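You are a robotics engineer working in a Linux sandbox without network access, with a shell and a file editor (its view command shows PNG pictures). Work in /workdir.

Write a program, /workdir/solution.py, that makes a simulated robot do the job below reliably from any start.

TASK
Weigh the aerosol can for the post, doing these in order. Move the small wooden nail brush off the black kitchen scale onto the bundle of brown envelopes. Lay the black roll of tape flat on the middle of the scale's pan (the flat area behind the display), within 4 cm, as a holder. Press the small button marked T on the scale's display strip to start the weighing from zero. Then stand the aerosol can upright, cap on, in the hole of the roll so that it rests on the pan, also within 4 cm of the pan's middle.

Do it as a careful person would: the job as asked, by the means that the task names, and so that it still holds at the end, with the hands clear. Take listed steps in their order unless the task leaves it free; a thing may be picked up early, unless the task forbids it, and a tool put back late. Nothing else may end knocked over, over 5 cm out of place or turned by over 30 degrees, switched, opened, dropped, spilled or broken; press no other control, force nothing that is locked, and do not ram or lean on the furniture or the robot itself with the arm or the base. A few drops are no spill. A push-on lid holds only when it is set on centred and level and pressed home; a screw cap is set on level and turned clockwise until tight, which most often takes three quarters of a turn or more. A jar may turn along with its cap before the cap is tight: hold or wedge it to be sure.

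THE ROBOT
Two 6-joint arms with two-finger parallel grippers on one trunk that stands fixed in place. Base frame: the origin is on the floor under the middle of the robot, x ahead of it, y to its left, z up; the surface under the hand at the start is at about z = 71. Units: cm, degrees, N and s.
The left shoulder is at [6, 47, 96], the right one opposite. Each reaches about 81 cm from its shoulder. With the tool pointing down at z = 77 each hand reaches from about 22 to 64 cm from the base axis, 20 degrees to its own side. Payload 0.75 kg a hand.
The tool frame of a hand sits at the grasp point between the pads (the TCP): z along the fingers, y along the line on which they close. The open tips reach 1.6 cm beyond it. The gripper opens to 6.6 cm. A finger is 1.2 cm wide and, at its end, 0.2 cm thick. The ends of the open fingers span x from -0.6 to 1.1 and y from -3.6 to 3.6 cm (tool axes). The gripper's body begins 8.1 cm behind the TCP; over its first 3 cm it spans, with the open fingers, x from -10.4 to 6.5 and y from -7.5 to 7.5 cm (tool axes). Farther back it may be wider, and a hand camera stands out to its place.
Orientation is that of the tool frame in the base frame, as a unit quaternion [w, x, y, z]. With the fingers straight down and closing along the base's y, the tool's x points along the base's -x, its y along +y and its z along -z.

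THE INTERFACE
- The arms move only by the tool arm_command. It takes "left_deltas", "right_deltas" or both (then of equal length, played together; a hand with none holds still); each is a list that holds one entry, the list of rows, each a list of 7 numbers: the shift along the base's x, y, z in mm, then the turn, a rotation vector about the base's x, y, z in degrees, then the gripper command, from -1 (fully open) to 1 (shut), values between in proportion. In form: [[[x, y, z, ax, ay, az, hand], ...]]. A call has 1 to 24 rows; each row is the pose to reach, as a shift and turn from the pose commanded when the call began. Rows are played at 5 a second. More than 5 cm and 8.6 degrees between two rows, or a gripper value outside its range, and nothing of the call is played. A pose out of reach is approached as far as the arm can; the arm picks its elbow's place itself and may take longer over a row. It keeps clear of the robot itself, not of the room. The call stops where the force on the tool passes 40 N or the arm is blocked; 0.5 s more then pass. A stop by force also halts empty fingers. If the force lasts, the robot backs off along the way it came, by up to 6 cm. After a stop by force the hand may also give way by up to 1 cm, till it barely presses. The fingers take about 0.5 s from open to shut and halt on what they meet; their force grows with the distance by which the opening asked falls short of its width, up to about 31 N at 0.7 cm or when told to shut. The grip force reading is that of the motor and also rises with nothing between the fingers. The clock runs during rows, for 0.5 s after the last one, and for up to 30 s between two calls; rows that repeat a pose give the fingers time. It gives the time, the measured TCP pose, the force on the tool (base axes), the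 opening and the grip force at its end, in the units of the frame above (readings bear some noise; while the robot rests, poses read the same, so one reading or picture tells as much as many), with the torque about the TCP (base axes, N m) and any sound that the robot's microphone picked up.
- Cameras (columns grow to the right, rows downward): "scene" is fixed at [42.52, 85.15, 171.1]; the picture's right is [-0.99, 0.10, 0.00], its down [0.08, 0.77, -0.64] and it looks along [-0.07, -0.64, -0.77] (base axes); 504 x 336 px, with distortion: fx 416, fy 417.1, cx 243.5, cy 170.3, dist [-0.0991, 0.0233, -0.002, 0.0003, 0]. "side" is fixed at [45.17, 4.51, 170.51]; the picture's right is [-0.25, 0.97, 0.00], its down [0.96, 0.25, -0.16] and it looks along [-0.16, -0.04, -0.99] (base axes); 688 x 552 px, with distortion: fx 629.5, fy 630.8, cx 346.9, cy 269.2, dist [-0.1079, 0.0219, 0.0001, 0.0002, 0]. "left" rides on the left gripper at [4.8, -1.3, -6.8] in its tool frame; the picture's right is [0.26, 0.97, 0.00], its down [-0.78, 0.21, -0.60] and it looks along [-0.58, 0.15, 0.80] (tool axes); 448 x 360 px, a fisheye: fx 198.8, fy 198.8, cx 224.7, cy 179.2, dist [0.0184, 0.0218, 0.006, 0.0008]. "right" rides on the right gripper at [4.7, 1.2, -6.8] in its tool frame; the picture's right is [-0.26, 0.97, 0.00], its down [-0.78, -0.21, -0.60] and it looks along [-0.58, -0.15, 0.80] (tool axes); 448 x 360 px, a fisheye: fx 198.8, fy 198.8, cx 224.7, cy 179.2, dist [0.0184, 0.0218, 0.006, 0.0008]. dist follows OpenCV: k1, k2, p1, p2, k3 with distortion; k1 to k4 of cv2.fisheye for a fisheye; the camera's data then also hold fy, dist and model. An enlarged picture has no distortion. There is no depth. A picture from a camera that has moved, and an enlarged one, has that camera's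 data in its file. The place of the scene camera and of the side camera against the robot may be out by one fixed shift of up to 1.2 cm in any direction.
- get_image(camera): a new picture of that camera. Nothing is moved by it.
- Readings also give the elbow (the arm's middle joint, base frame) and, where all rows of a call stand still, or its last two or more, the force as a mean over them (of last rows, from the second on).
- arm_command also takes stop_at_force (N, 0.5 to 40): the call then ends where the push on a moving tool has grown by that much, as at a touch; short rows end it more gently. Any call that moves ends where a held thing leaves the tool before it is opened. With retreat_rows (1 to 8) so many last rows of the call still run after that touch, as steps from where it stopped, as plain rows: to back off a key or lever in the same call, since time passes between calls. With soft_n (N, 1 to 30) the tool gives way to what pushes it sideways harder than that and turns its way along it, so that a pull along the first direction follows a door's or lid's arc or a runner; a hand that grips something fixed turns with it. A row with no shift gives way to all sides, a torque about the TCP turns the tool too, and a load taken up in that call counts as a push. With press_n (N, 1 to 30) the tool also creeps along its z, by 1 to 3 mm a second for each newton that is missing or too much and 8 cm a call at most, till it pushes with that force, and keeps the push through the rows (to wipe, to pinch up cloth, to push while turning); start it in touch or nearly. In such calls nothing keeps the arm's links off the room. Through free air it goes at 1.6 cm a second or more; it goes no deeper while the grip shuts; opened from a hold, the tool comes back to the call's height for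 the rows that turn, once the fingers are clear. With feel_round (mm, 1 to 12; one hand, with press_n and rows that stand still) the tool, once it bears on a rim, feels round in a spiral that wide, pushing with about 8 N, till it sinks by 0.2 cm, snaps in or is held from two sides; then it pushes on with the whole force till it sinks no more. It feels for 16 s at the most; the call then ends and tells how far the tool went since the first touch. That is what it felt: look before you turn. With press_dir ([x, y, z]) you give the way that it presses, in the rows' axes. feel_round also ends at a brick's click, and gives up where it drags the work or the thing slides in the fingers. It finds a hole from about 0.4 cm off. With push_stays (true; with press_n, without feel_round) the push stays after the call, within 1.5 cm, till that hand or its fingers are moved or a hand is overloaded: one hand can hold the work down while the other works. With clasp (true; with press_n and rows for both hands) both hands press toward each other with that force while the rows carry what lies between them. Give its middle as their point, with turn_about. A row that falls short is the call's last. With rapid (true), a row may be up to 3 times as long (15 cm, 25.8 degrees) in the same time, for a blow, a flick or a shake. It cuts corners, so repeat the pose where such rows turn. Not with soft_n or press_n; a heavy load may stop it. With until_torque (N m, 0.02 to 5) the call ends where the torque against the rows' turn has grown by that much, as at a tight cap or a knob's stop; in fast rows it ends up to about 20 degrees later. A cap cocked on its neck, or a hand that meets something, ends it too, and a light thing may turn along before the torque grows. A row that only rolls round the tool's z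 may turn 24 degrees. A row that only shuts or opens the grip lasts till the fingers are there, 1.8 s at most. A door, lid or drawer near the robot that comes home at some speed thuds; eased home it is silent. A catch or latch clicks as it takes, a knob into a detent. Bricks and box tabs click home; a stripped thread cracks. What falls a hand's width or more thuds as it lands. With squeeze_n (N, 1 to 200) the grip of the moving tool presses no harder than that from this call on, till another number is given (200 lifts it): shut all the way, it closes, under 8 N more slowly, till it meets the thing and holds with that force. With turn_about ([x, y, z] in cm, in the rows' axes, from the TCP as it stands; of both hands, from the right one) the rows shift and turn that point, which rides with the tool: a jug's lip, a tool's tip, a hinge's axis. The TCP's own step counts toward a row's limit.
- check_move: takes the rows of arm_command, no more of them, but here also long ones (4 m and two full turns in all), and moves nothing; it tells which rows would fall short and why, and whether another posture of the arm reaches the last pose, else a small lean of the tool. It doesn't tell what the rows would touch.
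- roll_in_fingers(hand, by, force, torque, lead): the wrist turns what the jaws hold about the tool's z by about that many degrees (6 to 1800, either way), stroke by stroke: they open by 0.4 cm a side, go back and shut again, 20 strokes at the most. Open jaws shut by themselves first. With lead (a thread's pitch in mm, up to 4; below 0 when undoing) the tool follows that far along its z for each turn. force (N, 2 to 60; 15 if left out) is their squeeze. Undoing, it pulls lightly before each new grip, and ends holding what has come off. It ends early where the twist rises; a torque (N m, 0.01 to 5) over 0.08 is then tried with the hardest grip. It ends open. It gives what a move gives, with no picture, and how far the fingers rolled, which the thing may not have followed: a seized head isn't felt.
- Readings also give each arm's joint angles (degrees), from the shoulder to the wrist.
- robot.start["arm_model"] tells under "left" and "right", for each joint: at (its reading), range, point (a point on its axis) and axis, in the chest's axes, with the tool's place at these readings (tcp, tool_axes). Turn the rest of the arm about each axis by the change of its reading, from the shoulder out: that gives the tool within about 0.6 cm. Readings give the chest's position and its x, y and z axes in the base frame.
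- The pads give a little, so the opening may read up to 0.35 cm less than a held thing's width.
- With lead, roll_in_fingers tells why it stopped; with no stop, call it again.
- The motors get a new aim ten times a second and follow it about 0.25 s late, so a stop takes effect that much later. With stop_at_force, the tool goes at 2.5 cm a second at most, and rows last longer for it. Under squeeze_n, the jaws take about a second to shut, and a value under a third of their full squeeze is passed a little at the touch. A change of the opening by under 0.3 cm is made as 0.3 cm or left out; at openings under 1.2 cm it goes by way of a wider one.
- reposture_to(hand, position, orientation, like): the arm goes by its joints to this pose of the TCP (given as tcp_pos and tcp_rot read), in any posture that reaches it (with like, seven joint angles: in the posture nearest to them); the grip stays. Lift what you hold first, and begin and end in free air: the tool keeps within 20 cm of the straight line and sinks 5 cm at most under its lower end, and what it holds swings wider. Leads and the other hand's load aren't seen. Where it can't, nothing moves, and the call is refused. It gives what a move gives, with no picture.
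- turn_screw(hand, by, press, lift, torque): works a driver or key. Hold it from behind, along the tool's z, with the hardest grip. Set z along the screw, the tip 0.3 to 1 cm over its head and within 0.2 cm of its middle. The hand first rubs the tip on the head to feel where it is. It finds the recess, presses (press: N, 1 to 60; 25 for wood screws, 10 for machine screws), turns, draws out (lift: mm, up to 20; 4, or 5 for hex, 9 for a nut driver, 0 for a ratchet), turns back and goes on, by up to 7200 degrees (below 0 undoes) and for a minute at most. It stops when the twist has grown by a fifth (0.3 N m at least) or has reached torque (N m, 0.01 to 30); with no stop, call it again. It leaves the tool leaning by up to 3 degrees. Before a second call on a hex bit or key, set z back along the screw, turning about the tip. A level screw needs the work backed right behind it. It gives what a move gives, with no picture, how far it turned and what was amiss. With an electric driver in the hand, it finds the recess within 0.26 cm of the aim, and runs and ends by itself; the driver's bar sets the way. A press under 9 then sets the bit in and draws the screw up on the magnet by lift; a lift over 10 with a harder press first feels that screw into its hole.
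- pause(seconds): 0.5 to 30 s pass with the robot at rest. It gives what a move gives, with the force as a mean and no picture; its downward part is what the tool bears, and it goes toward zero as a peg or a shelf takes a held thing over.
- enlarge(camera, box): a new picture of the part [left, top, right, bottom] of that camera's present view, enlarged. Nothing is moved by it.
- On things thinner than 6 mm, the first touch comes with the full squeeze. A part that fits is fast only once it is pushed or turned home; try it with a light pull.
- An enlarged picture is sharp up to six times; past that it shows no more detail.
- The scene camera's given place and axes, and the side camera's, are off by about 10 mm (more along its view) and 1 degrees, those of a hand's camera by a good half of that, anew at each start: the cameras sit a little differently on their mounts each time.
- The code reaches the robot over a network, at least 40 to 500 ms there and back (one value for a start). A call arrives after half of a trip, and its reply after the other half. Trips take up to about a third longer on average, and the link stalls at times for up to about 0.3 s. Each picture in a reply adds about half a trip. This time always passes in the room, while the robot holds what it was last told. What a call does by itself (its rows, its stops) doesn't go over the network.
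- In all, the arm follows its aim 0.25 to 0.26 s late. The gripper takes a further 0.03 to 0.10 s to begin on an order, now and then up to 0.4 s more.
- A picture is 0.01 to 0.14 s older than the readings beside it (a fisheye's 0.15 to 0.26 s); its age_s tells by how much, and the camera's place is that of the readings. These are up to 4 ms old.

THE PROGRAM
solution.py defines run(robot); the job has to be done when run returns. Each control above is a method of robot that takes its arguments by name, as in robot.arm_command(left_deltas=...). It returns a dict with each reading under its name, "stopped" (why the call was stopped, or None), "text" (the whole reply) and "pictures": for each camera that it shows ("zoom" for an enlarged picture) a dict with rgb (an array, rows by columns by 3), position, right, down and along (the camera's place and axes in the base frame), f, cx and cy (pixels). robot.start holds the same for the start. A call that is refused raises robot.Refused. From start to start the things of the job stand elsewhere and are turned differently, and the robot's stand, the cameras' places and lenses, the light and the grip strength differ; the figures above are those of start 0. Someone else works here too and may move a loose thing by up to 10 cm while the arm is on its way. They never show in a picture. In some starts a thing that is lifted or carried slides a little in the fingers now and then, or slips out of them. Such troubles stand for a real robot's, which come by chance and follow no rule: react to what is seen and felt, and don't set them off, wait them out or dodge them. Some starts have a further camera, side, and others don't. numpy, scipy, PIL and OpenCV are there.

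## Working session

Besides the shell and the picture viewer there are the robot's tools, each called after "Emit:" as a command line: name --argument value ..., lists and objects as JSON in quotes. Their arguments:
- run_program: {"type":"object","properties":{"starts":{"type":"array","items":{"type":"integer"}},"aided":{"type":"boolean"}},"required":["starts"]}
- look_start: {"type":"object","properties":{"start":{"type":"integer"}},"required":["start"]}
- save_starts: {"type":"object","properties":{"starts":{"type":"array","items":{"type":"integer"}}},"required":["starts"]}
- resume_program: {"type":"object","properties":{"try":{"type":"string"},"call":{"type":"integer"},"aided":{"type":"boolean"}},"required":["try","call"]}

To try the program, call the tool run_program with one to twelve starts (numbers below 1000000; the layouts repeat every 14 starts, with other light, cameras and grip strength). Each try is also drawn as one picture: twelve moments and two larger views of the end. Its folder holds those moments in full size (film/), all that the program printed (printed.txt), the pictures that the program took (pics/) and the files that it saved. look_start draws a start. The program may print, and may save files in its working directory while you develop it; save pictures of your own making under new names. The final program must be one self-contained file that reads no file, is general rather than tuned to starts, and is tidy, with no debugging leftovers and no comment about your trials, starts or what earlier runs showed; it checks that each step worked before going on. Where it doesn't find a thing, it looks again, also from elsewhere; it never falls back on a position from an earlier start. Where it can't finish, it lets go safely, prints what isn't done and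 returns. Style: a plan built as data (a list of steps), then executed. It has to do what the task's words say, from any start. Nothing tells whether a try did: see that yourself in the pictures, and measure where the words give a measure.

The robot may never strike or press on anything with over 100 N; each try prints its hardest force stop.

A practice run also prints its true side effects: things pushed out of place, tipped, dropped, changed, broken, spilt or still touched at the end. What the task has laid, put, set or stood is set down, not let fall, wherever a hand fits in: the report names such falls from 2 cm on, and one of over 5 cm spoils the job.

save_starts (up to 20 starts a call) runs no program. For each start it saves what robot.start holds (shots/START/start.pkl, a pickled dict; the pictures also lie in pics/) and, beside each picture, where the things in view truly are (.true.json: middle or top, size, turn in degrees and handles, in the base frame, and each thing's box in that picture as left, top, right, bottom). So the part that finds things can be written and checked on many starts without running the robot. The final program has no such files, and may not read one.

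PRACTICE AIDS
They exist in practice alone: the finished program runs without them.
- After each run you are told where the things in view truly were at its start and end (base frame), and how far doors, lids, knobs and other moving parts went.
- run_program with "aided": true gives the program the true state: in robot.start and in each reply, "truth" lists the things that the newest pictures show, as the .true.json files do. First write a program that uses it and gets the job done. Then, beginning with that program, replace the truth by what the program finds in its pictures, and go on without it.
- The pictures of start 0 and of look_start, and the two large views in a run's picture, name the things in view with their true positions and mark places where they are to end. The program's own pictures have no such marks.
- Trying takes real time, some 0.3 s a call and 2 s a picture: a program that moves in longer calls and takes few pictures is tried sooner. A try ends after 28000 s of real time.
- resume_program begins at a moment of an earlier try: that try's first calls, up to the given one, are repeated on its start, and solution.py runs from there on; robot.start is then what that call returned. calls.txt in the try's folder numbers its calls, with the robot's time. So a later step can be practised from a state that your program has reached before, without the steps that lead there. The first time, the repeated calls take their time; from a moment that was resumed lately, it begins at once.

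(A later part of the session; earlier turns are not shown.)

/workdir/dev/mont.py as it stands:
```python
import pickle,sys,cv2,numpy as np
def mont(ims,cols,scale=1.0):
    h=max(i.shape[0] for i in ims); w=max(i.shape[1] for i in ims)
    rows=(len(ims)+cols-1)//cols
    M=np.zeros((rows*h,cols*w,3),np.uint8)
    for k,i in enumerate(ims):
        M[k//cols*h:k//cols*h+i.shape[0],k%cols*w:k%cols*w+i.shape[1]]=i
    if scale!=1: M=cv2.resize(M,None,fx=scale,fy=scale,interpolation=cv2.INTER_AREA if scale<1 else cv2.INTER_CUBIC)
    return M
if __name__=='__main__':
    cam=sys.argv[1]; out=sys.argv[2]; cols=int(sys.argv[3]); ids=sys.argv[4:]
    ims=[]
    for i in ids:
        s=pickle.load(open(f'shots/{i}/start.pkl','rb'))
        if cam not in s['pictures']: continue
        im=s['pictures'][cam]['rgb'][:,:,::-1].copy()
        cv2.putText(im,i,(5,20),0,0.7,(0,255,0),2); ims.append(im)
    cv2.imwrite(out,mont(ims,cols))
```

View /workdir/view/a.png

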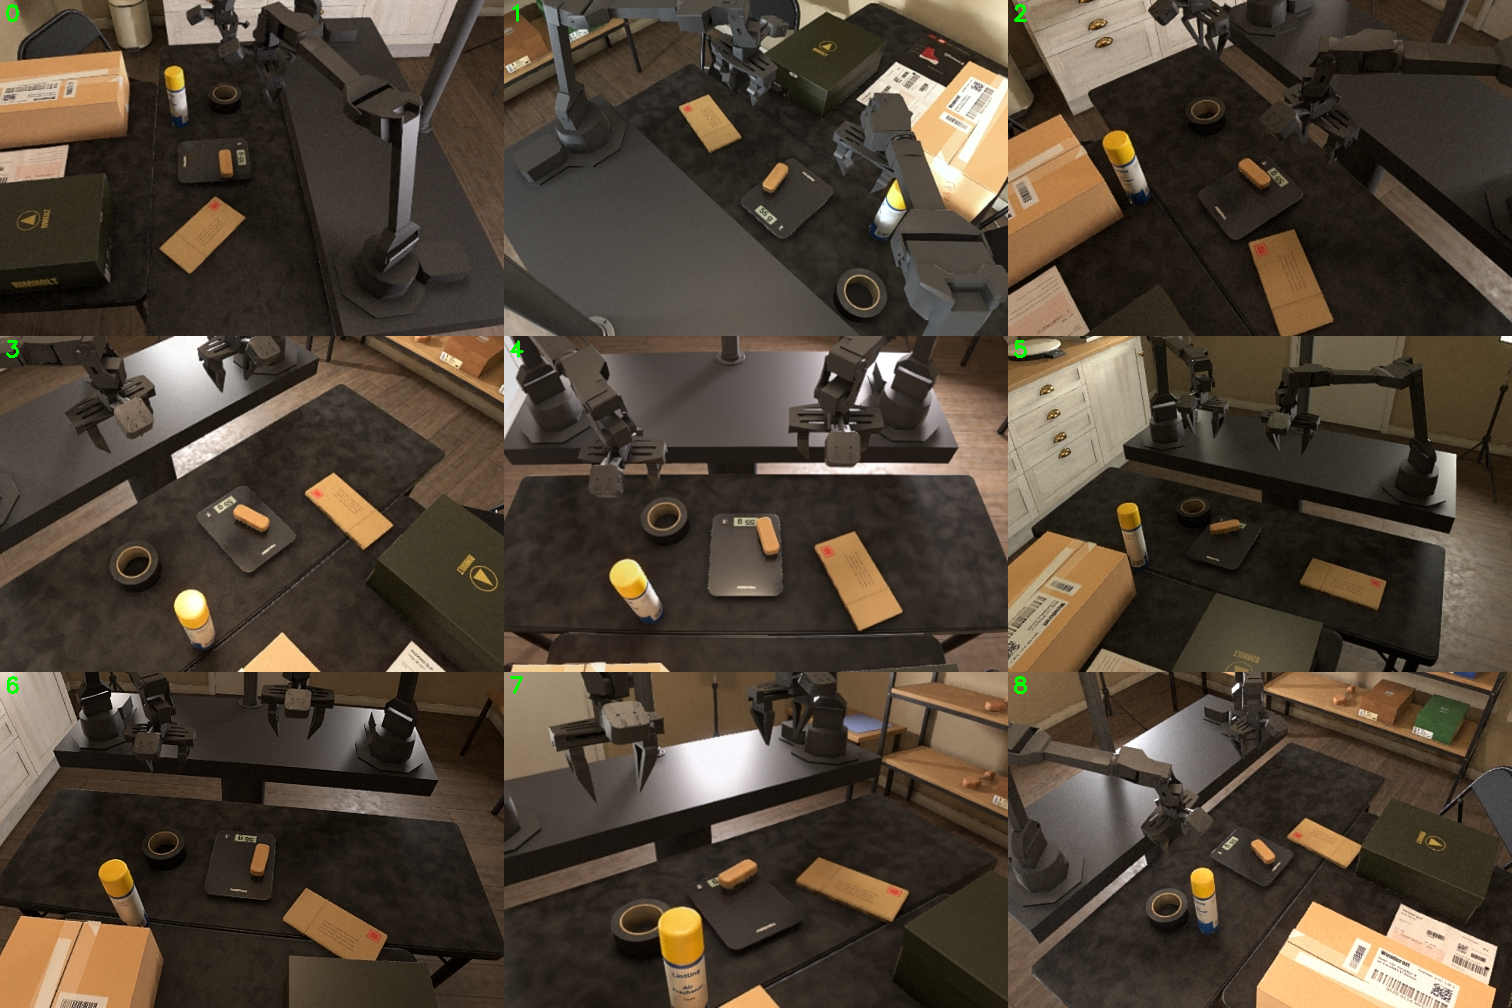

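View /workdir/view/b.png

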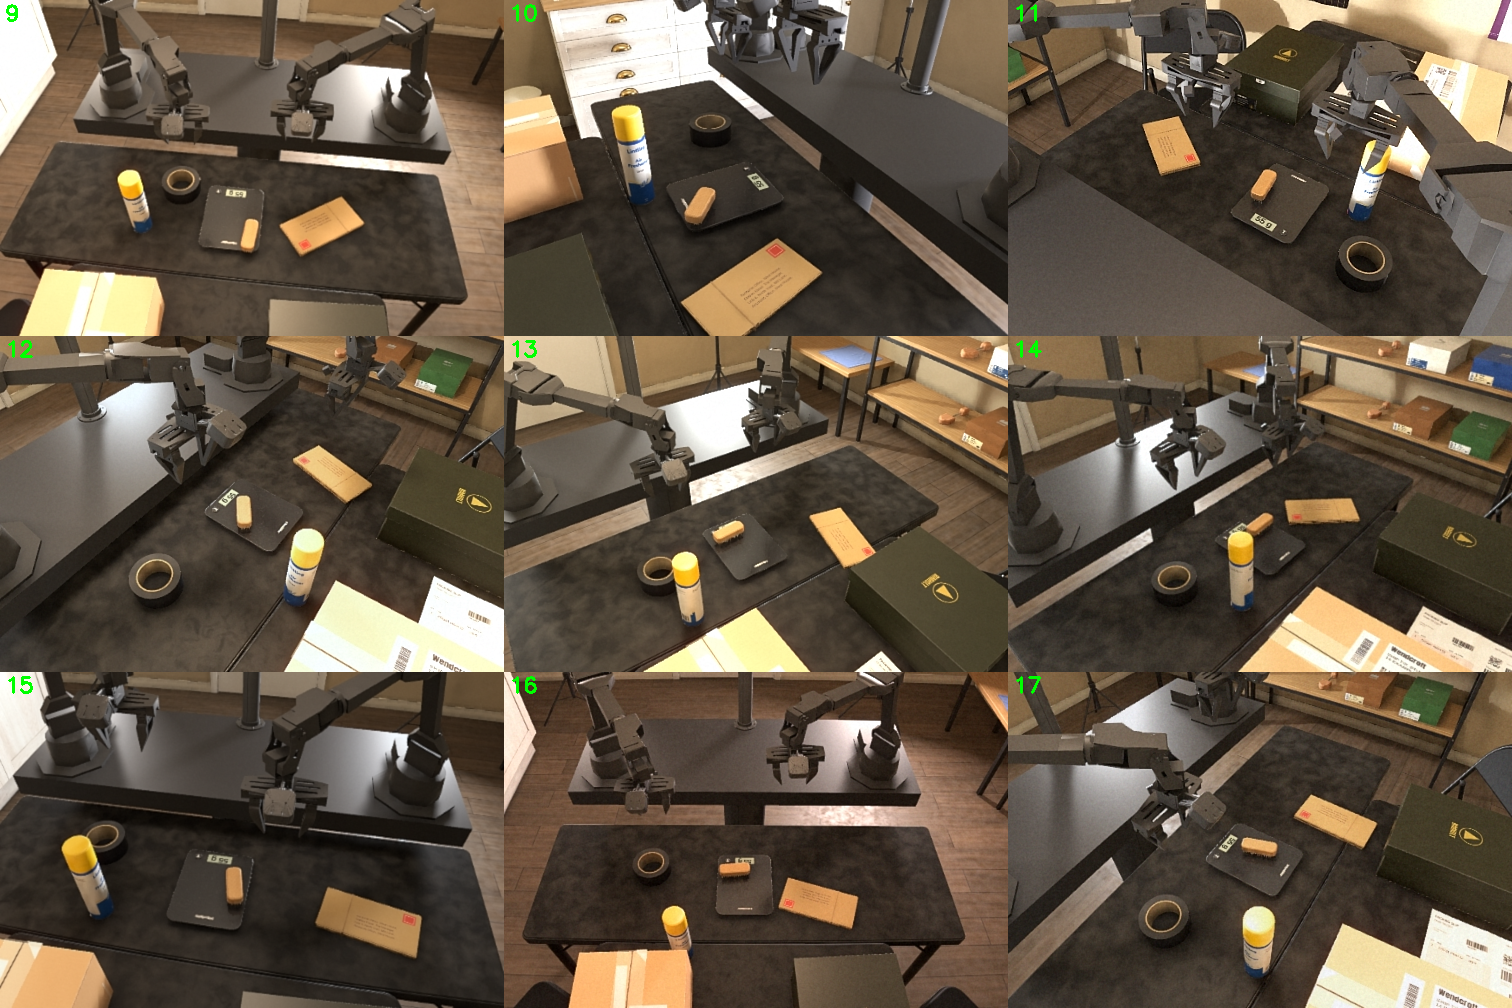

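```bash
cd /workdir; python3 dev/mont.py side view/a.png 3 0 1 2 3 4 5 ; python3 dev/mont.py right view/b.png 4 0 1 2 3 4 5 6 7 8 9 10 11;  python3 dev/mont.py left view/c.png 4 0 1 2 3 4 5 6 7 8 9 10 11
```

```text
(no output)
```

View /workdir/view/a.png

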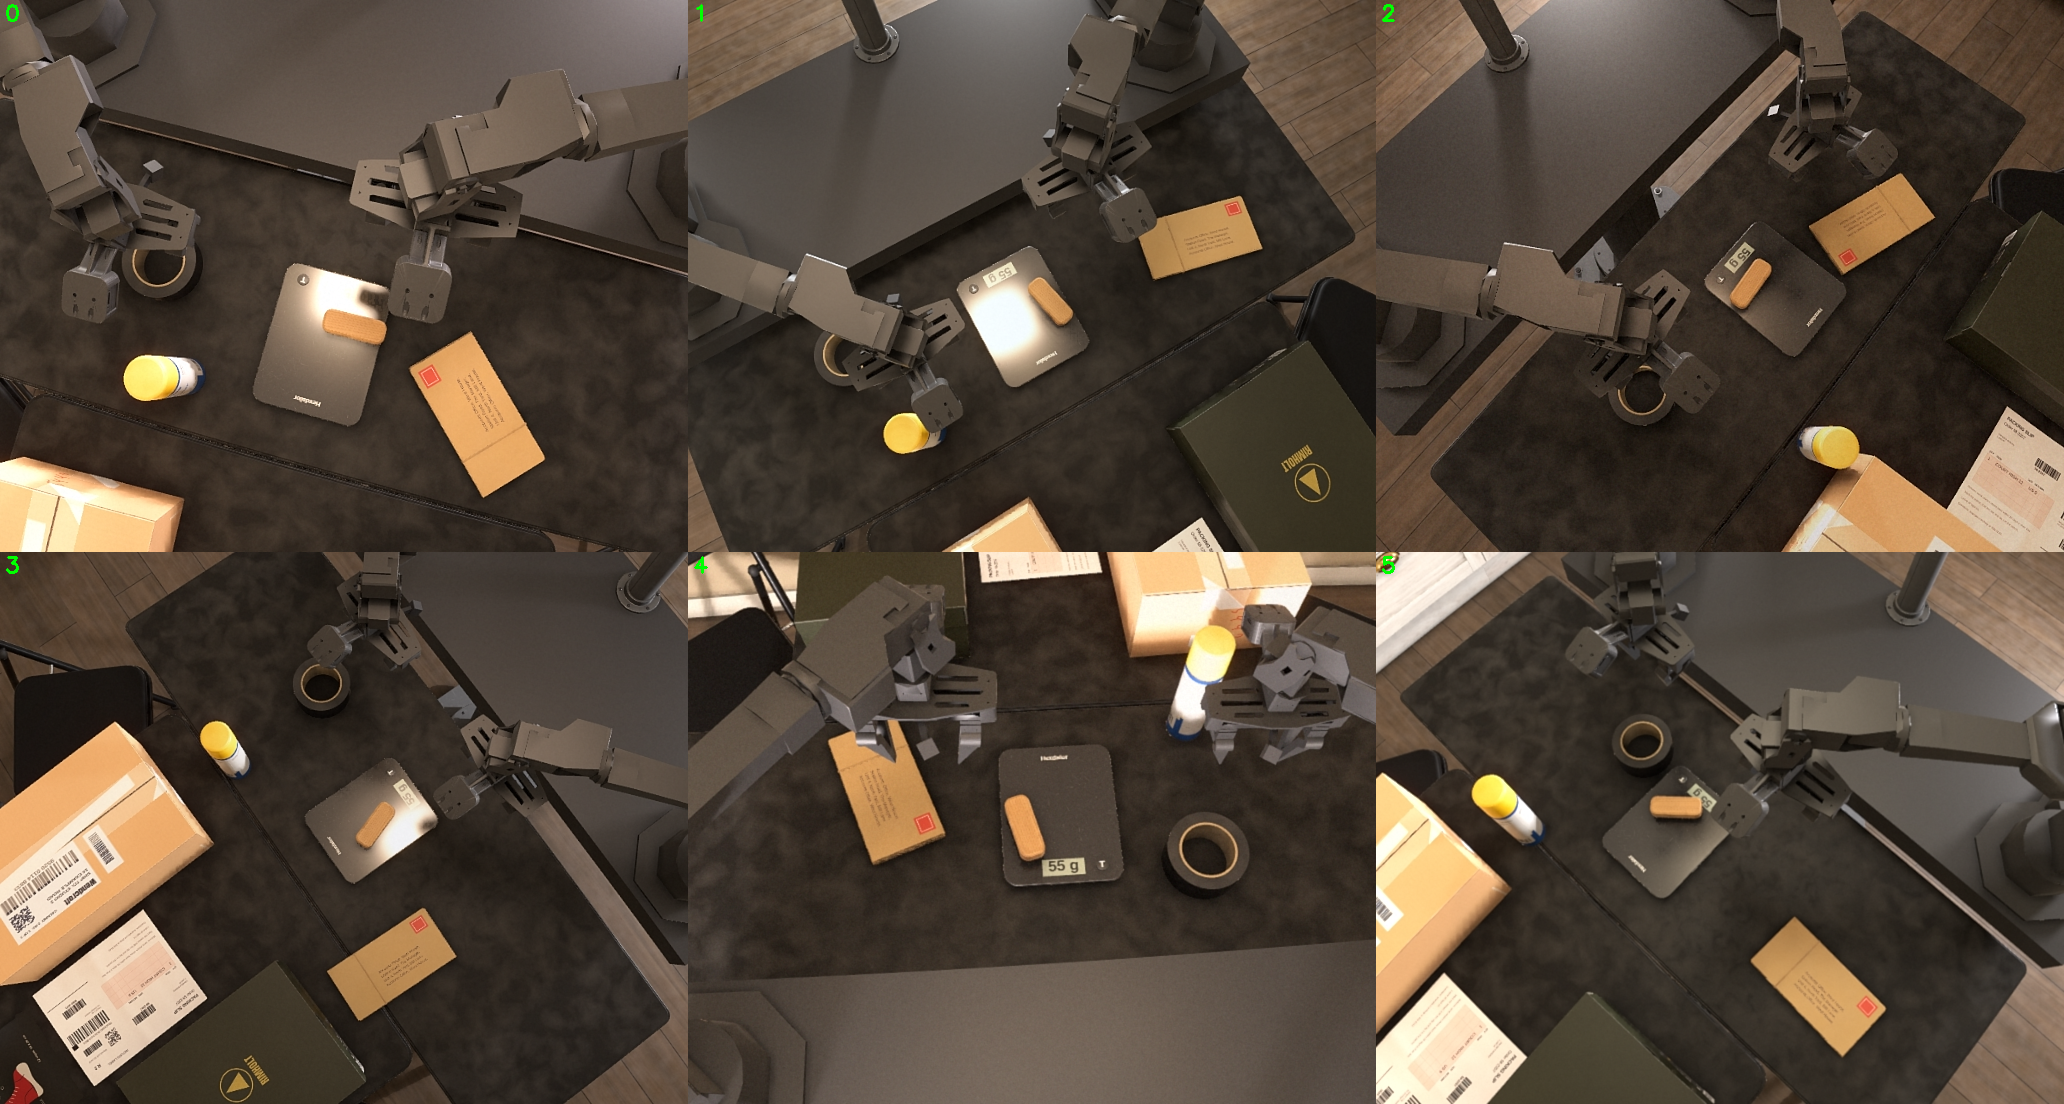

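View /workdir/view/b.png

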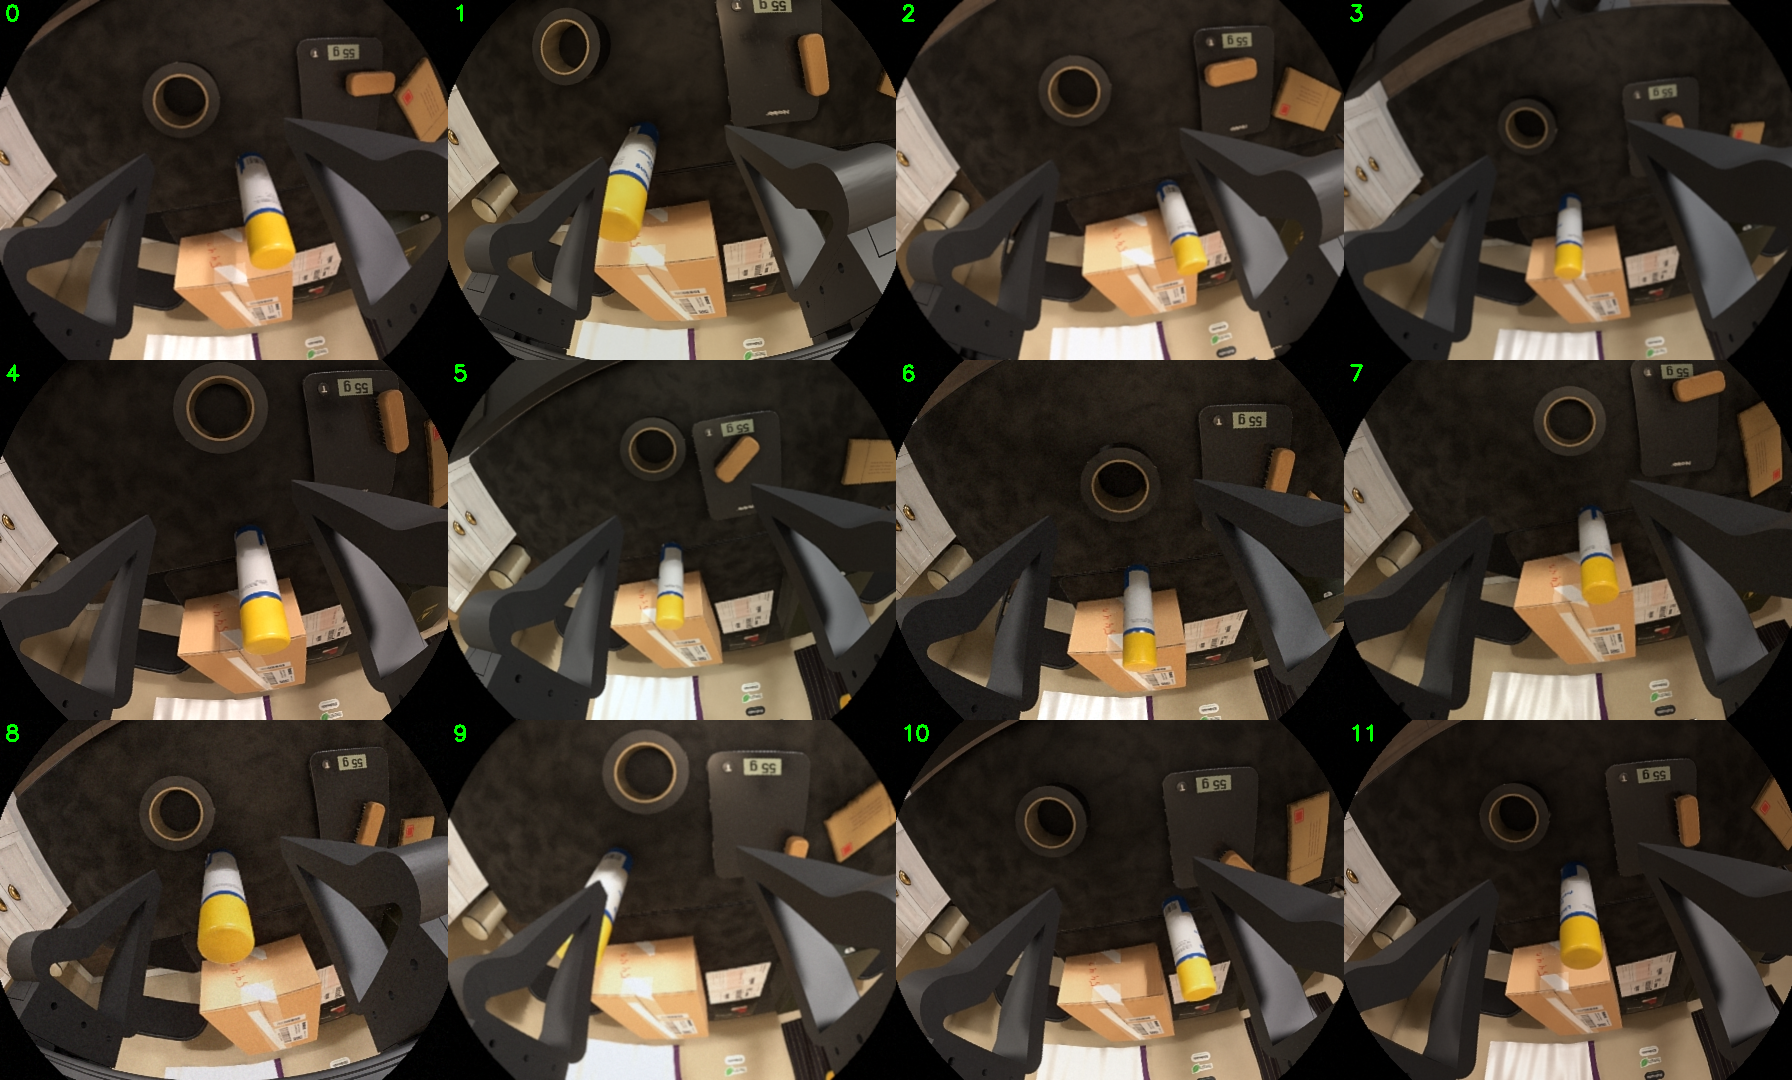

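```bash
cd /workdir; cat > dev/base0.py <<'E'
import numpy as np, cv2, pickle, math, time
from scipy.spatial.transform import Rotation as Rot
def q2R(q): return Rot.from_quat([q[1],q[2],q[3],q[0]]).as_matrix()
def toolR(head,pitch,roll=0):
    h,p=math.radians(head),math.radians(pitch)
    z=np.array([math.cos(h)*math.cos(p),math.sin(h)*math.cos(p),-math.sin(p)])
    y=np.array([-math.sin(h),math.cos(h),0]); x=np.cross(y,z)
    return np.stack([x,y,z],1)@Rot.from_euler('z',roll,degrees=True).as_matrix()
def project(pic,P):
    P=np.asarray(P,float); d=P-pic['position']
    X,Y,Z=d@pic['right'],d@pic['down'],d@pic['along']
    k=pic.get('dist'); fy=pic.get('fy',pic['f'])
    if pic.get('model')=='fisheye':
        r=np.hypot(X,Y)+1e-12; th=np.arctan2(r,Z); t2=th*th
        s=th*(1+t2*(k[0]+t2*(k[1]+t2*(k[2]+t2*k[3]))))/r; x,y=X*s,Y*s
    else:
        x,y=X/Z,Y/Z
        if k is not None:
            r2=x*x+y*y; s=1+r2*(k[0]+r2*(k[1]+r2*k[4]))
            x,y=x*s+2*k[2]*x*y+k[3]*(r2+2*x*x),y*s+k[2]*(r2+2*y*y)+2*k[3]*x*y
    return np.stack([pic['f']*x+pic['cx'],fy*y+pic['cy']],-1)
class Bot:
    def __init__(s,robot):
        s.r=robot; s.last=dict(robot.start); s.grip={'left':-1,'right':-1}; s.log=[]
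    def up(s,r,tag=''):
        s.last.update({k:v for k,v in r.items() if k!='pictures'}); return r
    def pose(s,h): return np.array(s.last[h+'_tcp_pos']),q2R(s.last[h+'_tcp_rot'])
    def delta(s,h,dp,rv=(0,0,0),grip=None,step=3.0,hold=1,**kw):
        dp=np.array(dp,float); rv=np.array(rv,float)
        n=int(max(1,math.ceil(np.linalg.norm(dp)/step),math.ceil(np.linalg.norm(rv)/7)))
        n=min(n,24-hold)
        if grip is not None: s.grip[h]=grip
        rows=[[*(dp*10*min(1,k/n)),*(rv*min(1,k/n)),s.grip[h]] for k in range(1,n+1+hold)]
        rows=[[float(x) for x in r] for r in rows]
        return s.up(s.r.arm_command(**{h+'_deltas':[rows]},**kw))
    def goto(s,h,p,R=None,**kw):
        p0,R0=s.pose(h)
        rv=np.zeros(3) if R is None else Rot.from_matrix(R@R0.T).as_rotvec(degrees=True)
        return s.delta(h,np.array(p)-p0,rv,**kw)
    def pic(s,cam,box=None,tag=''):
        r=s.r.get_image(camera=cam) if box is None else s.r.enlarge(camera=cam,box=[int(b) for b in box])
        s.up(r); p=list(r['pictures'].values())[0]
        s.log.append(dict(cam=cam,box=box,tag=tag,pic=p,state={k:v for k,v in s.last.items() if k not in('pictures','scene','left','right','side','zoom')}))
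        return r
    def show(s,h,tag=''):
        L=s.last; print(tag,'t',L['t'],L[h+'_tcp_pos'],L[h+'_tcp_rot'],'F',L[h+'_contact_force'],'J',L[h+'_joint angles'],'op',L[h+'_opening'],L[h+'_finger_force'],L['stopped'])
    def save(s): pickle.dump(s.log,open('log.pkl','wb'))
E
cat > dev/e1.py <<'E'
def run(robot):
    b=Bot(robot); T={t['name']:t for t in robot.start['truth']} if isinstance(robot.start['truth'],list) else robot.start['truth']
    print(robot.start['truth'])
    t0=time.time()
    r=b.delta('left',[0,20,0]); print(r['text']); print(r.keys(), r['pictures'].keys(), time.time()-t0)
    r=b.delta('right',[-5,-25,5]); print(r['text'])
    side=robot.start['pictures']['side']
    for n,w in (('kitchen scale',90),('duct tape',57),('air freshener can',60),('nail brush',57)):
        u,v=project(side,T[n]['centre']); r=b.pic('side',[u-w,v-w*.8,u+w,v+w*.8],n)
    print(r['text']); print(r.keys(),{k:(v if k!='rgb' else v.shape) for k,v in r['pictures']['zoom'].items()})
    sc=robot.start['pictures']['scene']
    for n,w in (('air freshener can',55),('nail brush',42)):
        u,v=project(sc,T[n]['centre']); r=b.pic('scene',[u-w,v-w*.8,u+w,v+w*.8],n)
    b.goto('right',[40,-8,90],toolR(0,90)); b.show('right')
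    r=b.pic('right'); print(r['text']); print(r.keys())
    r=b.pic('right',[100,60,340,250]); print({k:(v if k!='rgb' else v.shape) for k,v in r['pictures']['zoom'].items()})
    b.delta('right',[0,0,0],grip=1,hold=3); b.show('right'); b.pic('right'); b.pic('right',[170,80,270,170])
    for d in ([.2,0,0],[.2,0,0],[.2,0,0],[.2,0,0],[-.2,0,0],[-.2,0,0],[-.2,0,0],[-.2,0,0],[-.2,0,0],[0,.2,0],[0,.2,0],[0,.2,0],[0,-.2,0],[0,-.2,0],[0,-.2,0],[0,-.2,0],[0,0,.2],[0,0,.2],[0,0,.2],[0,0,.2],[0,0,.2],[0,0,-.2],[0,0,-.2],[0,0,-.2],[0,0,-.2],[0,0,-.2],[0,0,-3],[0,0,3],[3,0,0],[-3,0,0],[0,3,0],[0,-3,0]):
        b.delta('right',d); b.show('right',d)
    r=b.up(robot.pause(seconds=2)); b.show('right'); print(r['text'])
    print(robot.check_move(right_deltas=[[[300,0,0,0,0,0,1]]])['text'])
    print(time.time()-t0)
    b.save()
E
cat dev/base0.py dev/e1.py > solution.py
```

```text
(no output)
```

Emit:
run_program --starts '[0]' --aided true

```text
start 0: the program ran to its end; ended at 59 s after 48 calls; force stops 0; side effects: none; picture: runs/002_start0/film.png
truly, at the start (base frame, cm): nail brush middle [38.5, 4.0, 74.5], turned -89.0 degrees; bundle of envelopes middle [46.2, 25.5, 71.7], turned -135.0 degrees; duct tape middle [36.6, -27.3, 73.4], turned -4.0 degrees; kitchen scale pan top [43.8, 0.0, 72.8], turned -90.0 degrees; kitchen scale tare button middle [33.4, -5.5, 72.9], slid to -0.0 (shut 0.0, open 0.2); air freshener can middle [52.4, -18.9, 80.7], turned 127.0 degrees; lid middle [52.4, -18.9, 90.0], turned 127.0 degrees; kitchen scale middle [42.0, 0.0, 71.9], turned -90.0 degrees; front short carton flap middle [77.5, -27.1, 85.5], turned to -0.0 degrees (shut 0.0, open 160.0)
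truly, at the end (base frame, cm): nail brush middle [38.5, 4.0, 74.5], turned -89.0 degrees; bundle of envelopes middle [46.2, 25.5, 71.7], turned -135.0 degrees; duct tape middle [36.6, -27.3, 73.4], turned -4.0 degrees; kitchen scale pan top [43.8, 0.0, 72.8], turned -90.0 degrees; kitchen scale tare button middle [33.4, -5.5, 72.9], slid to -0.0 (shut 0.0, open 0.2); air freshener can middle [52.4, -18.9, 80.7], turned 127.0 degrees; lid middle [52.4, -18.9, 90.0], turned 127.0 degrees; kitchen scale middle [42.0, 0.0, 71.9], turned -90.0 degrees; front short carton flap middle [77.5, -27.1, 85.5], turned to -0.0 degrees (shut 0.0, open 160.0)
truly, parts that move: kitchen scale tare button slides from 0 (shut) to 2 (open) mm: -0 at the start, -0 to -0 on the way, -0 at the end; front short carton flap turns from 0 (shut) to 160 (open) degrees: -0 at the start, -0 to -0 on the way, -0 at the end
.0, -1.3] J [49.4, 36.1, 0.0, 69.0, -0.6, 77.0, 49.9] op 0.0 22.4 None
[0, 0, -0.2] t 46.1 [39.29, -8.54, 89.0] [-0.005, 0.004, 1.0, -0.014] F [9.4, 10.9, -1.2] J [49.4, 36.0, 0.0, 69.0, -0.6, 76.6, 49.9] op 0.0 23.1 None
[0, 0, -0.2] t 47.3 [39.35, -8.47, 89.0] [-0.004, 0.004, 1.0, -0.012] F [11.0, 13.8, 1.9] J [49.4, 36.0, 0.0, 69.1, -0.6, 76.3, 49.9] op 0.0 22.8 None
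[0, 0, -0.2] t 48.5 [39.37, -8.45, 88.93] [-0.003, 0.003, 1.0, -0.011] F [12.0, 14.2, 2.3] J [49.4, 36.0, 0.0, 69.3, -0.6, 75.9, 49.9] op 0.0 23.0 None
[0, 0, -3] t 49.8 [39.41, -8.41, 87.13] [0.005, 0.003, 1.0, -0.002] F [3.6, 4.3, 6.8] J [49.3, 36.3, 0.0, 72.3, -0.6, 71.3, 49.9] op 0.0 23.2 None
[0, 0, 3] t 51.0 [39.05, -8.85, 87.99] [-0.009, 0.003, 1.0, -0.018] F [-4.3, -5.9, -7.5] J [49.4, 36.3, 0.0, 70.6, -0.6, 75.4, 49.9] op 0.0 22.9 None
[3, 0, 0] t 52.2 [42.23, -8.53, 89.71] [0.002, 0.002, 1.0, -0.006] F [-16.8, -18.1, -3.5] J [47.0, 39.2, 0.0, 62.0, -0.6, 79.2, 47.3] op 0.0 23.0 None
[-3, 0, 0] t 53.5 [39.56, -8.64, 88.26] [-0.008, 0.003, 1.0, -0.017] F [17.2, 17.8, -1.0] J [49.1, 37.0, 0.0, 68.7, -0.6, 76.3, 49.6] op 0.0 23.2 None
[0, 3, 0] t 54.7 [39.43, -5.88, 89.8] [0.002, 0.004, 1.0, -0.006] F [-16.0, -19.1, -3.4] J [51.1, 39.5, 0.0, 61.2, -0.6, 79.8, 51.6] op 0.0 22.7 None
[0, -3, 0] t 56.0 [39.12, -8.44, 88.3] [-0.008, 0.003, 1.0, -0.017] F [14.8, 21.5, -0.5] J [49.6, 36.7, 0.0, 69.2, -0.6, 76.2, 50.0] op 0.0 22.8 None
 t 58.8 [39.12, -8.5, 88.33] [-0.008, 0.003, 1.0, -0.017] F [13.7, 17.5, -1.2] J [49.5, 36.6, 0.0, 69.4, -0.6, 76.1, 50.0] op 0.0 23.1 None
t: 58.8
left_tcp_pos: [27.55, 28.35, 106.09]
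left_tcp_rot: [-0.005, 0.0, 1.0, 0.002]
left_contact_force: [2.5, -1.3, -0.1]
left_mean force: [2.19, -1.87, -0.08]
left_torque: [0.06, 0.02, 0.04]
left_opening: 6.6
left_finger_force: 0.0
left_joint angles: [40.7, -13.6, 0.0, 104.6, 0.3, 89.7, 40.6]
left_elbow: [5.01, 47.81, 126.59]
right_tcp_pos: [39.12, -8.5, 88.33]
right_tcp_rot: [-0.008, 0.003, 1.0, -0.017]
right_contact_force: [13.7, 17.5, -1.2]
right_mean force: [14.52, 18.14, -0.86]
right_torque: [-0.18, 0.21, -0.02]
right_opening: 0.0
right_finger_force: 23.1
right_joint angles: [49.5, 36.6, 0.0, 69.4, -0.6, 76.1, 50.0]
right_elbow: [20.69, -29.79, 116.49]
chest position: [0.01, 0.01, 95.99]
chest axes: [[1.0, 0.0, 0.0], [0.0, 1.0, 0.0], [0.0, 0.0, 1.0]]
right hand would fall short: row 1 (row 1: the arm is stretched; short by 18.8 cm and 0.0 degrees; no clear posture reaches the last pose from here)
44.849076986312866
```

```bash
cd /workdir; ls runs/002_start0 runs/002_start0/pics; cut -c1-260 runs/002_start0/printed.txt | grep -v '^left\|^chest' | head -90; head -5 runs/002_start0/calls.txt
```

```text
runs/002_start0:
calls.txt
film
film.png
log.pkl
pics
printed.txt
solution.py

runs/002_start0/pics:
000_left.json
000_left.png
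000_right.json
000_right.png
000_scene.json
000_scene.png
000_side.json
000_side.png
004_zoom.json
004_zoom.png
005_zoom.json
005_zoom.png
006_zoom.json
006_zoom.png
007_zoom.json
007_zoom.png
008_zoom.json
008_zoom.png
009_zoom.json
009_zoom.png
012_right.json
012_right.png
013_zoom.json
013_zoom.png
015_right.json
015_right.png
016_zoom.json
016_zoom.png
[{'name': 'nail brush', 'centre': [38.5, 4.0, 74.5], 'size': [9.5, 3.6, 3.4], 'yaw': -89.0, 'tilt': 0, 'foot_top_z': [72.8, 76.2]}, {'name': 'bundle of envelopes', 'centre': [46.2, 25.5, 71.7], 'size': [22.4, 11.4, 1.4], 'yaw': -135.0, 'tilt': 0, 'foot_top_z':
t: 2.3
right_tcp_pos: [35.73, -21.75, 97.65]
right_tcp_rot: [-0.004, -0.001, 1.0, -0.004]
right_contact_force: [5.3, 3.1, 3.6]
right_torque: [-0.17, 0.26, -0.04]
right_opening: 6.6
right_finger_force: 0.0
right_joint angles: [40.4, 8.1, 0.0, 95.9, 0.0, 76.7, 40.3]
right_elbow: [13.71, -40.42, 124.89]
dict_keys(['stopped', 'text', 't', 'left_tcp_pos', 'left_tcp_rot', 'left_contact_force', 'left_torque', 'left_opening', 'left_finger_force', 'left_joint angles', 'left_elbow', 'right_tcp_pos', 'right_tcp_rot', 'right_contact_force', 'right_torque', 'right_open
t: 5.2
right_tcp_pos: [31.02, -46.56, 102.96]
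right_tcp_rot: [-0.006, -0.003, 1.0, 0.0]
right_contact_force: [10.8, 1.5, 1.9]
right_torque: [-0.06, -0.32, -0.01]
right_opening: 6.6
right_finger_force: 0.0
right_joint angles: [1.0, -19.7, 0.0, 116.1, 0.0, 84.4, 0.6]
right_elbow: [1.48, -47.11, 126.22]
right joints allow a turn about the tool's z of: [170.0, -170.0]
6.01 times; it has an f, cx and cy of its own
dict_keys(['stopped', 'text', '6.01 times; it has an f, cx and cy of its own', 'truth', 'pictures']) {'position': array([ 45.17,   4.51, 170.51]), 'right': array([-0.2506,  0.9681,  0.    ]), 'down': array([ 0.9552,  0.2472, -0.1625]), 'along': array([-0.1573,
 t 11.9 [39.55, -8.45, 89.62] [0.003, 0.004, 1.0, -0.005] F [-14.5, -18.0, -3.6] J [49.2, 35.2, 0.0, 69.3, -0.6, 75.8, 49.8] op 6.6 0.1 None
taken
dict_keys(['stopped', 'text', 'taken', 'truth', 'pictures'])
{'position': array([34.61, -7.08, 96.33]), 'right': array([ 0.2623,  0.965 , -0.006 ]), 'down': array([ 0.7702, -0.2056,  0.6037]), 'along': array([ 0.5813, -0.163 , -0.7971]), 'f': 288.5, 'cx': 235.0, 'cy': 274.9, 'age_s': 0.191, 'rgb': (448, 448, 3)}
 t 15.2 [39.56, -8.38, 89.63] [0.003, 0.004, 1.0, -0.004] F [-7.4, -8.4, 0.0] J [49.2, 35.3, 0.0, 69.1, -0.5, 75.8, 49.8] op 0.0 23.1 None
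[0.2, 0, 0] t 17.4 [39.58, -8.36, 89.63] [0.003, 0.004, 1.0, -0.004] F [-12.7, -13.9, -2.3] J [49.2, 35.3, 0.0, 69.1, -0.5, 75.8, 49.8] op 0.0 22.9 None
[0.2, 0, 0] t 18.7 [39.76, -8.28, 89.62] [0.003, 0.003, 1.0, -0.004] F [-15.5, -17.5, -3.0] J [49.1, 35.7, 0.0, 68.4, -0.5, 76.0, 49.6] op 0.0 22.7 None
[0.2, 0, 0] t 19.9 [40.05, -8.34, 89.68] [0.003, 0.004, 1.0, -0.004] F [-16.1, -16.8, -3.3] J [48.8, 35.9, 0.0, 68.0, -0.5, 76.3, 49.3] op 0.0 22.8 None
[0.2, 0, 0] t 21.2 [40.2, -8.37, 89.64] [0.002, 0.004, 1.0, -0.005] F [-15.7, -17.5, -1.5] J [48.7, 36.3, 0.0, 67.3, -0.5, 76.8, 49.1] op 0.0 22.9 None
[-0.2, 0, 0] t 22.4 [40.22, -8.36, 89.65] [0.002, 0.004, 1.0, -0.005] F [-12.0, -14.9, -2.1] J [48.7, 36.3, 0.0, 67.2, -0.5, 76.8, 49.1] op 0.0 23.1 None
[-0.2, 0, 0] t 23.7 [40.21, -8.36, 89.65] [0.002, 0.004, 1.0, -0.005] F [3.9, 2.7, 3.4] J [48.7, 36.3, 0.0, 67.2, -0.5, 76.8, 49.2] op 0.0 22.7 None
[-0.2, 0, 0] t 24.9 [40.0, -8.33, 89.46] [0.001, 0.003, 1.0, -0.007] F [9.1, 8.7, 4.0] J [48.9, 36.3, 0.0, 67.5, -0.5, 76.7, 49.4] op 0.0 23.5 None
[-0.2, 0, 0] t 26.1 [39.78, -8.32, 89.26] [-0.001, 0.003, 1.0, -0.009] F [10.3, 9.6, 4.3] J [49.1, 36.3, 0.0, 68.0, -0.5, 76.5, 49.6] op 0.0 22.9 None
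[-0.2, 0, 0] t 27.3 [39.53, -8.36, 88.97] [-0.003, 0.003, 1.0, -0.01] F [12.2, 12.9, 2.0] J [49.3, 36.3, 0.0, 68.6, -0.5, 76.3, 49.8] op 0.0 23.1 None
[0, 0.2, 0] t 28.6 [39.39, -8.25, 88.97] [-0.003, 0.003, 1.0, -0.01] F [-2.1, -1.5, -2.1] J [49.5, 36.3, 0.0, 68.6, -0.5, 76.3, 50.0] op 0.0 23.2 None
[0, 0.2, 0] t 29.8 [39.4, -8.23, 89.02] [-0.003, 0.003, 1.0, -0.01] F [-10.3, -12.5, -4.3] J [49.5, 36.3, 0.0, 68.5, -0.5, 76.4, 50.0] op 0.0 23.3 None
[0, 0.2, 0] t 31.0 [39.44, -7.93, 89.38] [0.0, 0.003, 1.0, -0.008] F [-13.1, -16.0, -2.7] J [49.7, 36.3, 0.0, 67.7, -0.5, 76.7, 50.2] op 0.0 22.7 None
[0, -0.2, 0] t 32.3 [39.44, -7.92, 89.39] [0.0, 0.003, 1.0, -0.008] F [3.5, 4.7, 1.8] J [49.7, 36.3, 0.0, 67.7, -0.6, 76.7, 50.2] op 0.0 23.1 None
[0, -0.2, 0] t 33.5 [39.39, -7.97, 89.24] [0.0, 0.003, 1.0, -0.009] F [9.3, 10.4, 2.8] J [49.7, 36.3, 0.0, 68.0, -0.6, 76.4, 50.2] op 0.0 22.7 None
[0, -0.2, 0] t 34.7 [39.26, -8.14, 88.97] [-0.003, 0.004, 1.0, -0.011] F [11.0, 14.5, 2.6] J [49.6, 36.3, 0.0, 68.6, -0.6, 76.3, 50.1] op 0.0 23.0 None
[0, -0.2, 0] t 35.9 [39.33, -8.39, 88.79] [-0.003, 0.003, 1.0, -0.012] F [13.1, 16.2, 1.1] J [49.4, 36.3, 0.0, 69.0, -0.6, 76.1, 49.9] op 0.0 23.0 None
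[0, 0, 0.2] t 37.2 [39.32, -8.41, 88.78] [-0.004, 0.003, 1.0, -0.012] F [9.2, 12.2, -1.9] J [49.4, 36.3, 0.0, 69.1, -0.6, 76.1, 49.9] op 0.0 22.5 None
[0, 0, 0.2] t 38.5 [39.28, -8.47, 88.77] [-0.005, 0.003, 1.0, -0.014] F [6.9, 9.1, -2.7] J [49.4, 36.2, 0.0, 69.1, -0.6, 76.3, 49.9] op 0.0 22.8 None
[0, 0, 0.2] t 39.7 [39.25, -8.54, 88.8] [-0.006, 0.003, 1.0, -0.015] F [3.7, 5.5, -4.6] J [49.4, 36.2, 0.0, 69.1, -0.6, 76.5, 49.9] op 0.0 22.9 None
[0, 0, 0.2] t 41.0 [39.17, -8.6, 88.84] [-0.007, 0.003, 1.0, -0.017] F [4.8, 7.7, -4.1] J [49.4, 36.2, 0.0, 69.1, -0.6, 76.7, 49.9] op 0.0 23.3 None
[0, 0, 0.2] t 42.2 [39.12, -8.74, 88.92] [-0.01, 0.003, 1.0, -0.019] F [-3.2, -3.5, -7.9] J [49.4, 36.1, 0.0, 69.0, -0.6, 77.3, 49.9] op 0.0 22.8 None
[0, 0, -0.2] t 43.5 [39.11, -8.7, 88.98] [-0.01, 0.003, 1.0, -0.019] F [0.9, 1.1, -5.8] J [49.4, 36.1, 0.0, 69.0, -0.6, 77.3, 49.9] op 0.0 23.2 None
[0, 0, -0.2] t 44.8 [39.2, -8.61, 89.01] [-0.007, 0.003, 1.0, -0.017] F [9.1, 12.0, -1.3] J [49.4, 36.1, 0.0, 69.0, -0.6, 77.0, 49.9] op 0.0 22.4 None
[0, 0, -0.2] t 46.1 [39.29, -8.54, 89.0] [-0.005, 0.004, 1.0, -0.014] F [9.4, 10.9, -1.2] J [49.4, 36.0, 0.0, 69.0, -0.6, 76.6, 49.9] op 0.0 23.1 None
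[0, 0, -0.2] t 47.3 [39.35, -8.47, 89.0] [-0.004, 0.004, 1.0, -0.012] F [11.0, 13.8, 1.9] J [49.4, 36.0, 0.0, 69.1, -0.6, 76.3, 49.9] op 0.0 22.8 None
[0, 0, -0.2] t 48.5 [39.37, -8.45, 88.93] [-0.003, 0.003, 1.0, -0.011] F [12.0, 14.2, 2.3] J [49.4, 36.0, 0.0, 69.3, -0.6, 75.9, 49.9] op 0.0 23.0 None
[0, 0, -3] t 49.8 [39.41, -8.41, 87.13] [0.005, 0.003, 1.0, -0.002] F [3.6, 4.3, 6.8] J [49.3, 36.3, 0.0, 72.3, -0.6, 71.3, 49.9] op 0.0 23.2 None
[0, 0, 3] t 51.0 [39.05, -8.85, 87.99] [-0.009, 0.003, 1.0, -0.018] F [-4.3, -5.9, -7.5] J [49.4, 36.3, 0.0, 70.6, -0.6, 75.4, 49.9] op 0.0 22.9 None
[3, 0, 0] t 52.2 [42.23, -8.53, 89.71] [0.002, 0.002, 1.0, -0.006] F [-16.8, -18.1, -3.5] J [47.0, 39.2, 0.0, 62.0, -0.6, 79.2, 47.3] op 0.0 23.0 None
[-3, 0, 0] t 53.5 [39.56, -8.64, 88.26] [-0.008, 0.003, 1.0, -0.017] F [17.2, 17.8, -1.0] J [49.1, 37.0, 0.0, 68.7, -0.6, 76.3, 49.6] op 0.0 23.2 None
[0, 3, 0] t 54.7 [39.43, -5.88, 89.8] [0.002, 0.004, 1.0, -0.006] F [-16.0, -19.1, -3.4] J [51.1, 39.5, 0.0, 61.2, -0.6, 79.8, 51.6] op 0.0 22.7 None
[0, -3, 0] t 56.0 [39.12, -8.44, 88.3] [-0.008, 0.003, 1.0, -0.017] F [14.8, 21.5, -0.5] J [49.6, 36.7, 0.0, 69.2, -0.6, 76.2, 50.0] op 0.0 22.8 None
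 t 58.8 [39.12, -8.5, 88.33] [-0.008, 0.003, 1.0, -0.017] F [13.7, 17.5, -1.2] J [49.5, 36.6, 0.0, 69.4, -0.6, 76.1, 50.0] op 0.0 23.1 None
t: 58.8
right_tcp_pos: [39.12, -8.5, 88.33]
right_tcp_rot: [-0.008, 0.003, 1.0, -0.017]
right_contact_force: [13.7, 17.5, -1.2]
right_mean force: [14.52, 18.14, -0.86]
right_torque: [-0.18, 0.21, -0.02]
right_opening: 0.0
right_finger_force: 23.1
right_joint angles: [49.5, 36.6, 0.0, 69.4, -0.6, 76.1, 50.0]
right_elbow: [20.69, -29.79, 116.49]
right hand would fall short: row 1 (row 1: the arm is stretched; short by 18.8 cm and 0.0 degrees; no clear posture reaches the last pose from here)
44.849076986312866
1 2.3 s arm_command
2 5.2 s arm_command
3 5.5 s enlarge
4 6.0 s enlarge
5 6.5 s enlarge
```

```bash
cd /workdir; cat > dev/ml.py <<'E'
import pickle,sys,cv2,numpy as np
sys.path.insert(0,'dev')
from mont import mont
L=pickle.load(open(sys.argv[1]+'/log.pkl','rb')); cols=int(sys.argv[2]); sc=float(sys.argv[3]); ids=[int(a) for a in sys.argv[4:]] or range(len(L))
ims=[]
for i in ids:
    im=L[i]['pic']['rgb'][:,:,::-1].copy(); cv2.putText(im,f"{i} {L[i]['tag']}",(5,15),0,0.5,(0,255,0),1); ims.append(im); print(i,L[i]['cam'],im.shape,L[i]['tag'])
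cv2.imwrite('view/a.png',mont(ims,cols,sc))
E
python3 dev/ml.py runs/002_start0 3 0.85 0 1 3 4 5 6 7 8 9
```

```text
0 side (548, 688, 3) kitchen scale
1 side (548, 688, 3) duct tape
3 side (548, 688, 3) nail brush
4 scene (332, 504, 3) air freshener can
5 scene (332, 504, 3) nail brush
6 right (360, 448, 3) 
7 right (448, 448, 3) 
8 right (360, 448, 3) 
9 right (448, 448, 3) 
```

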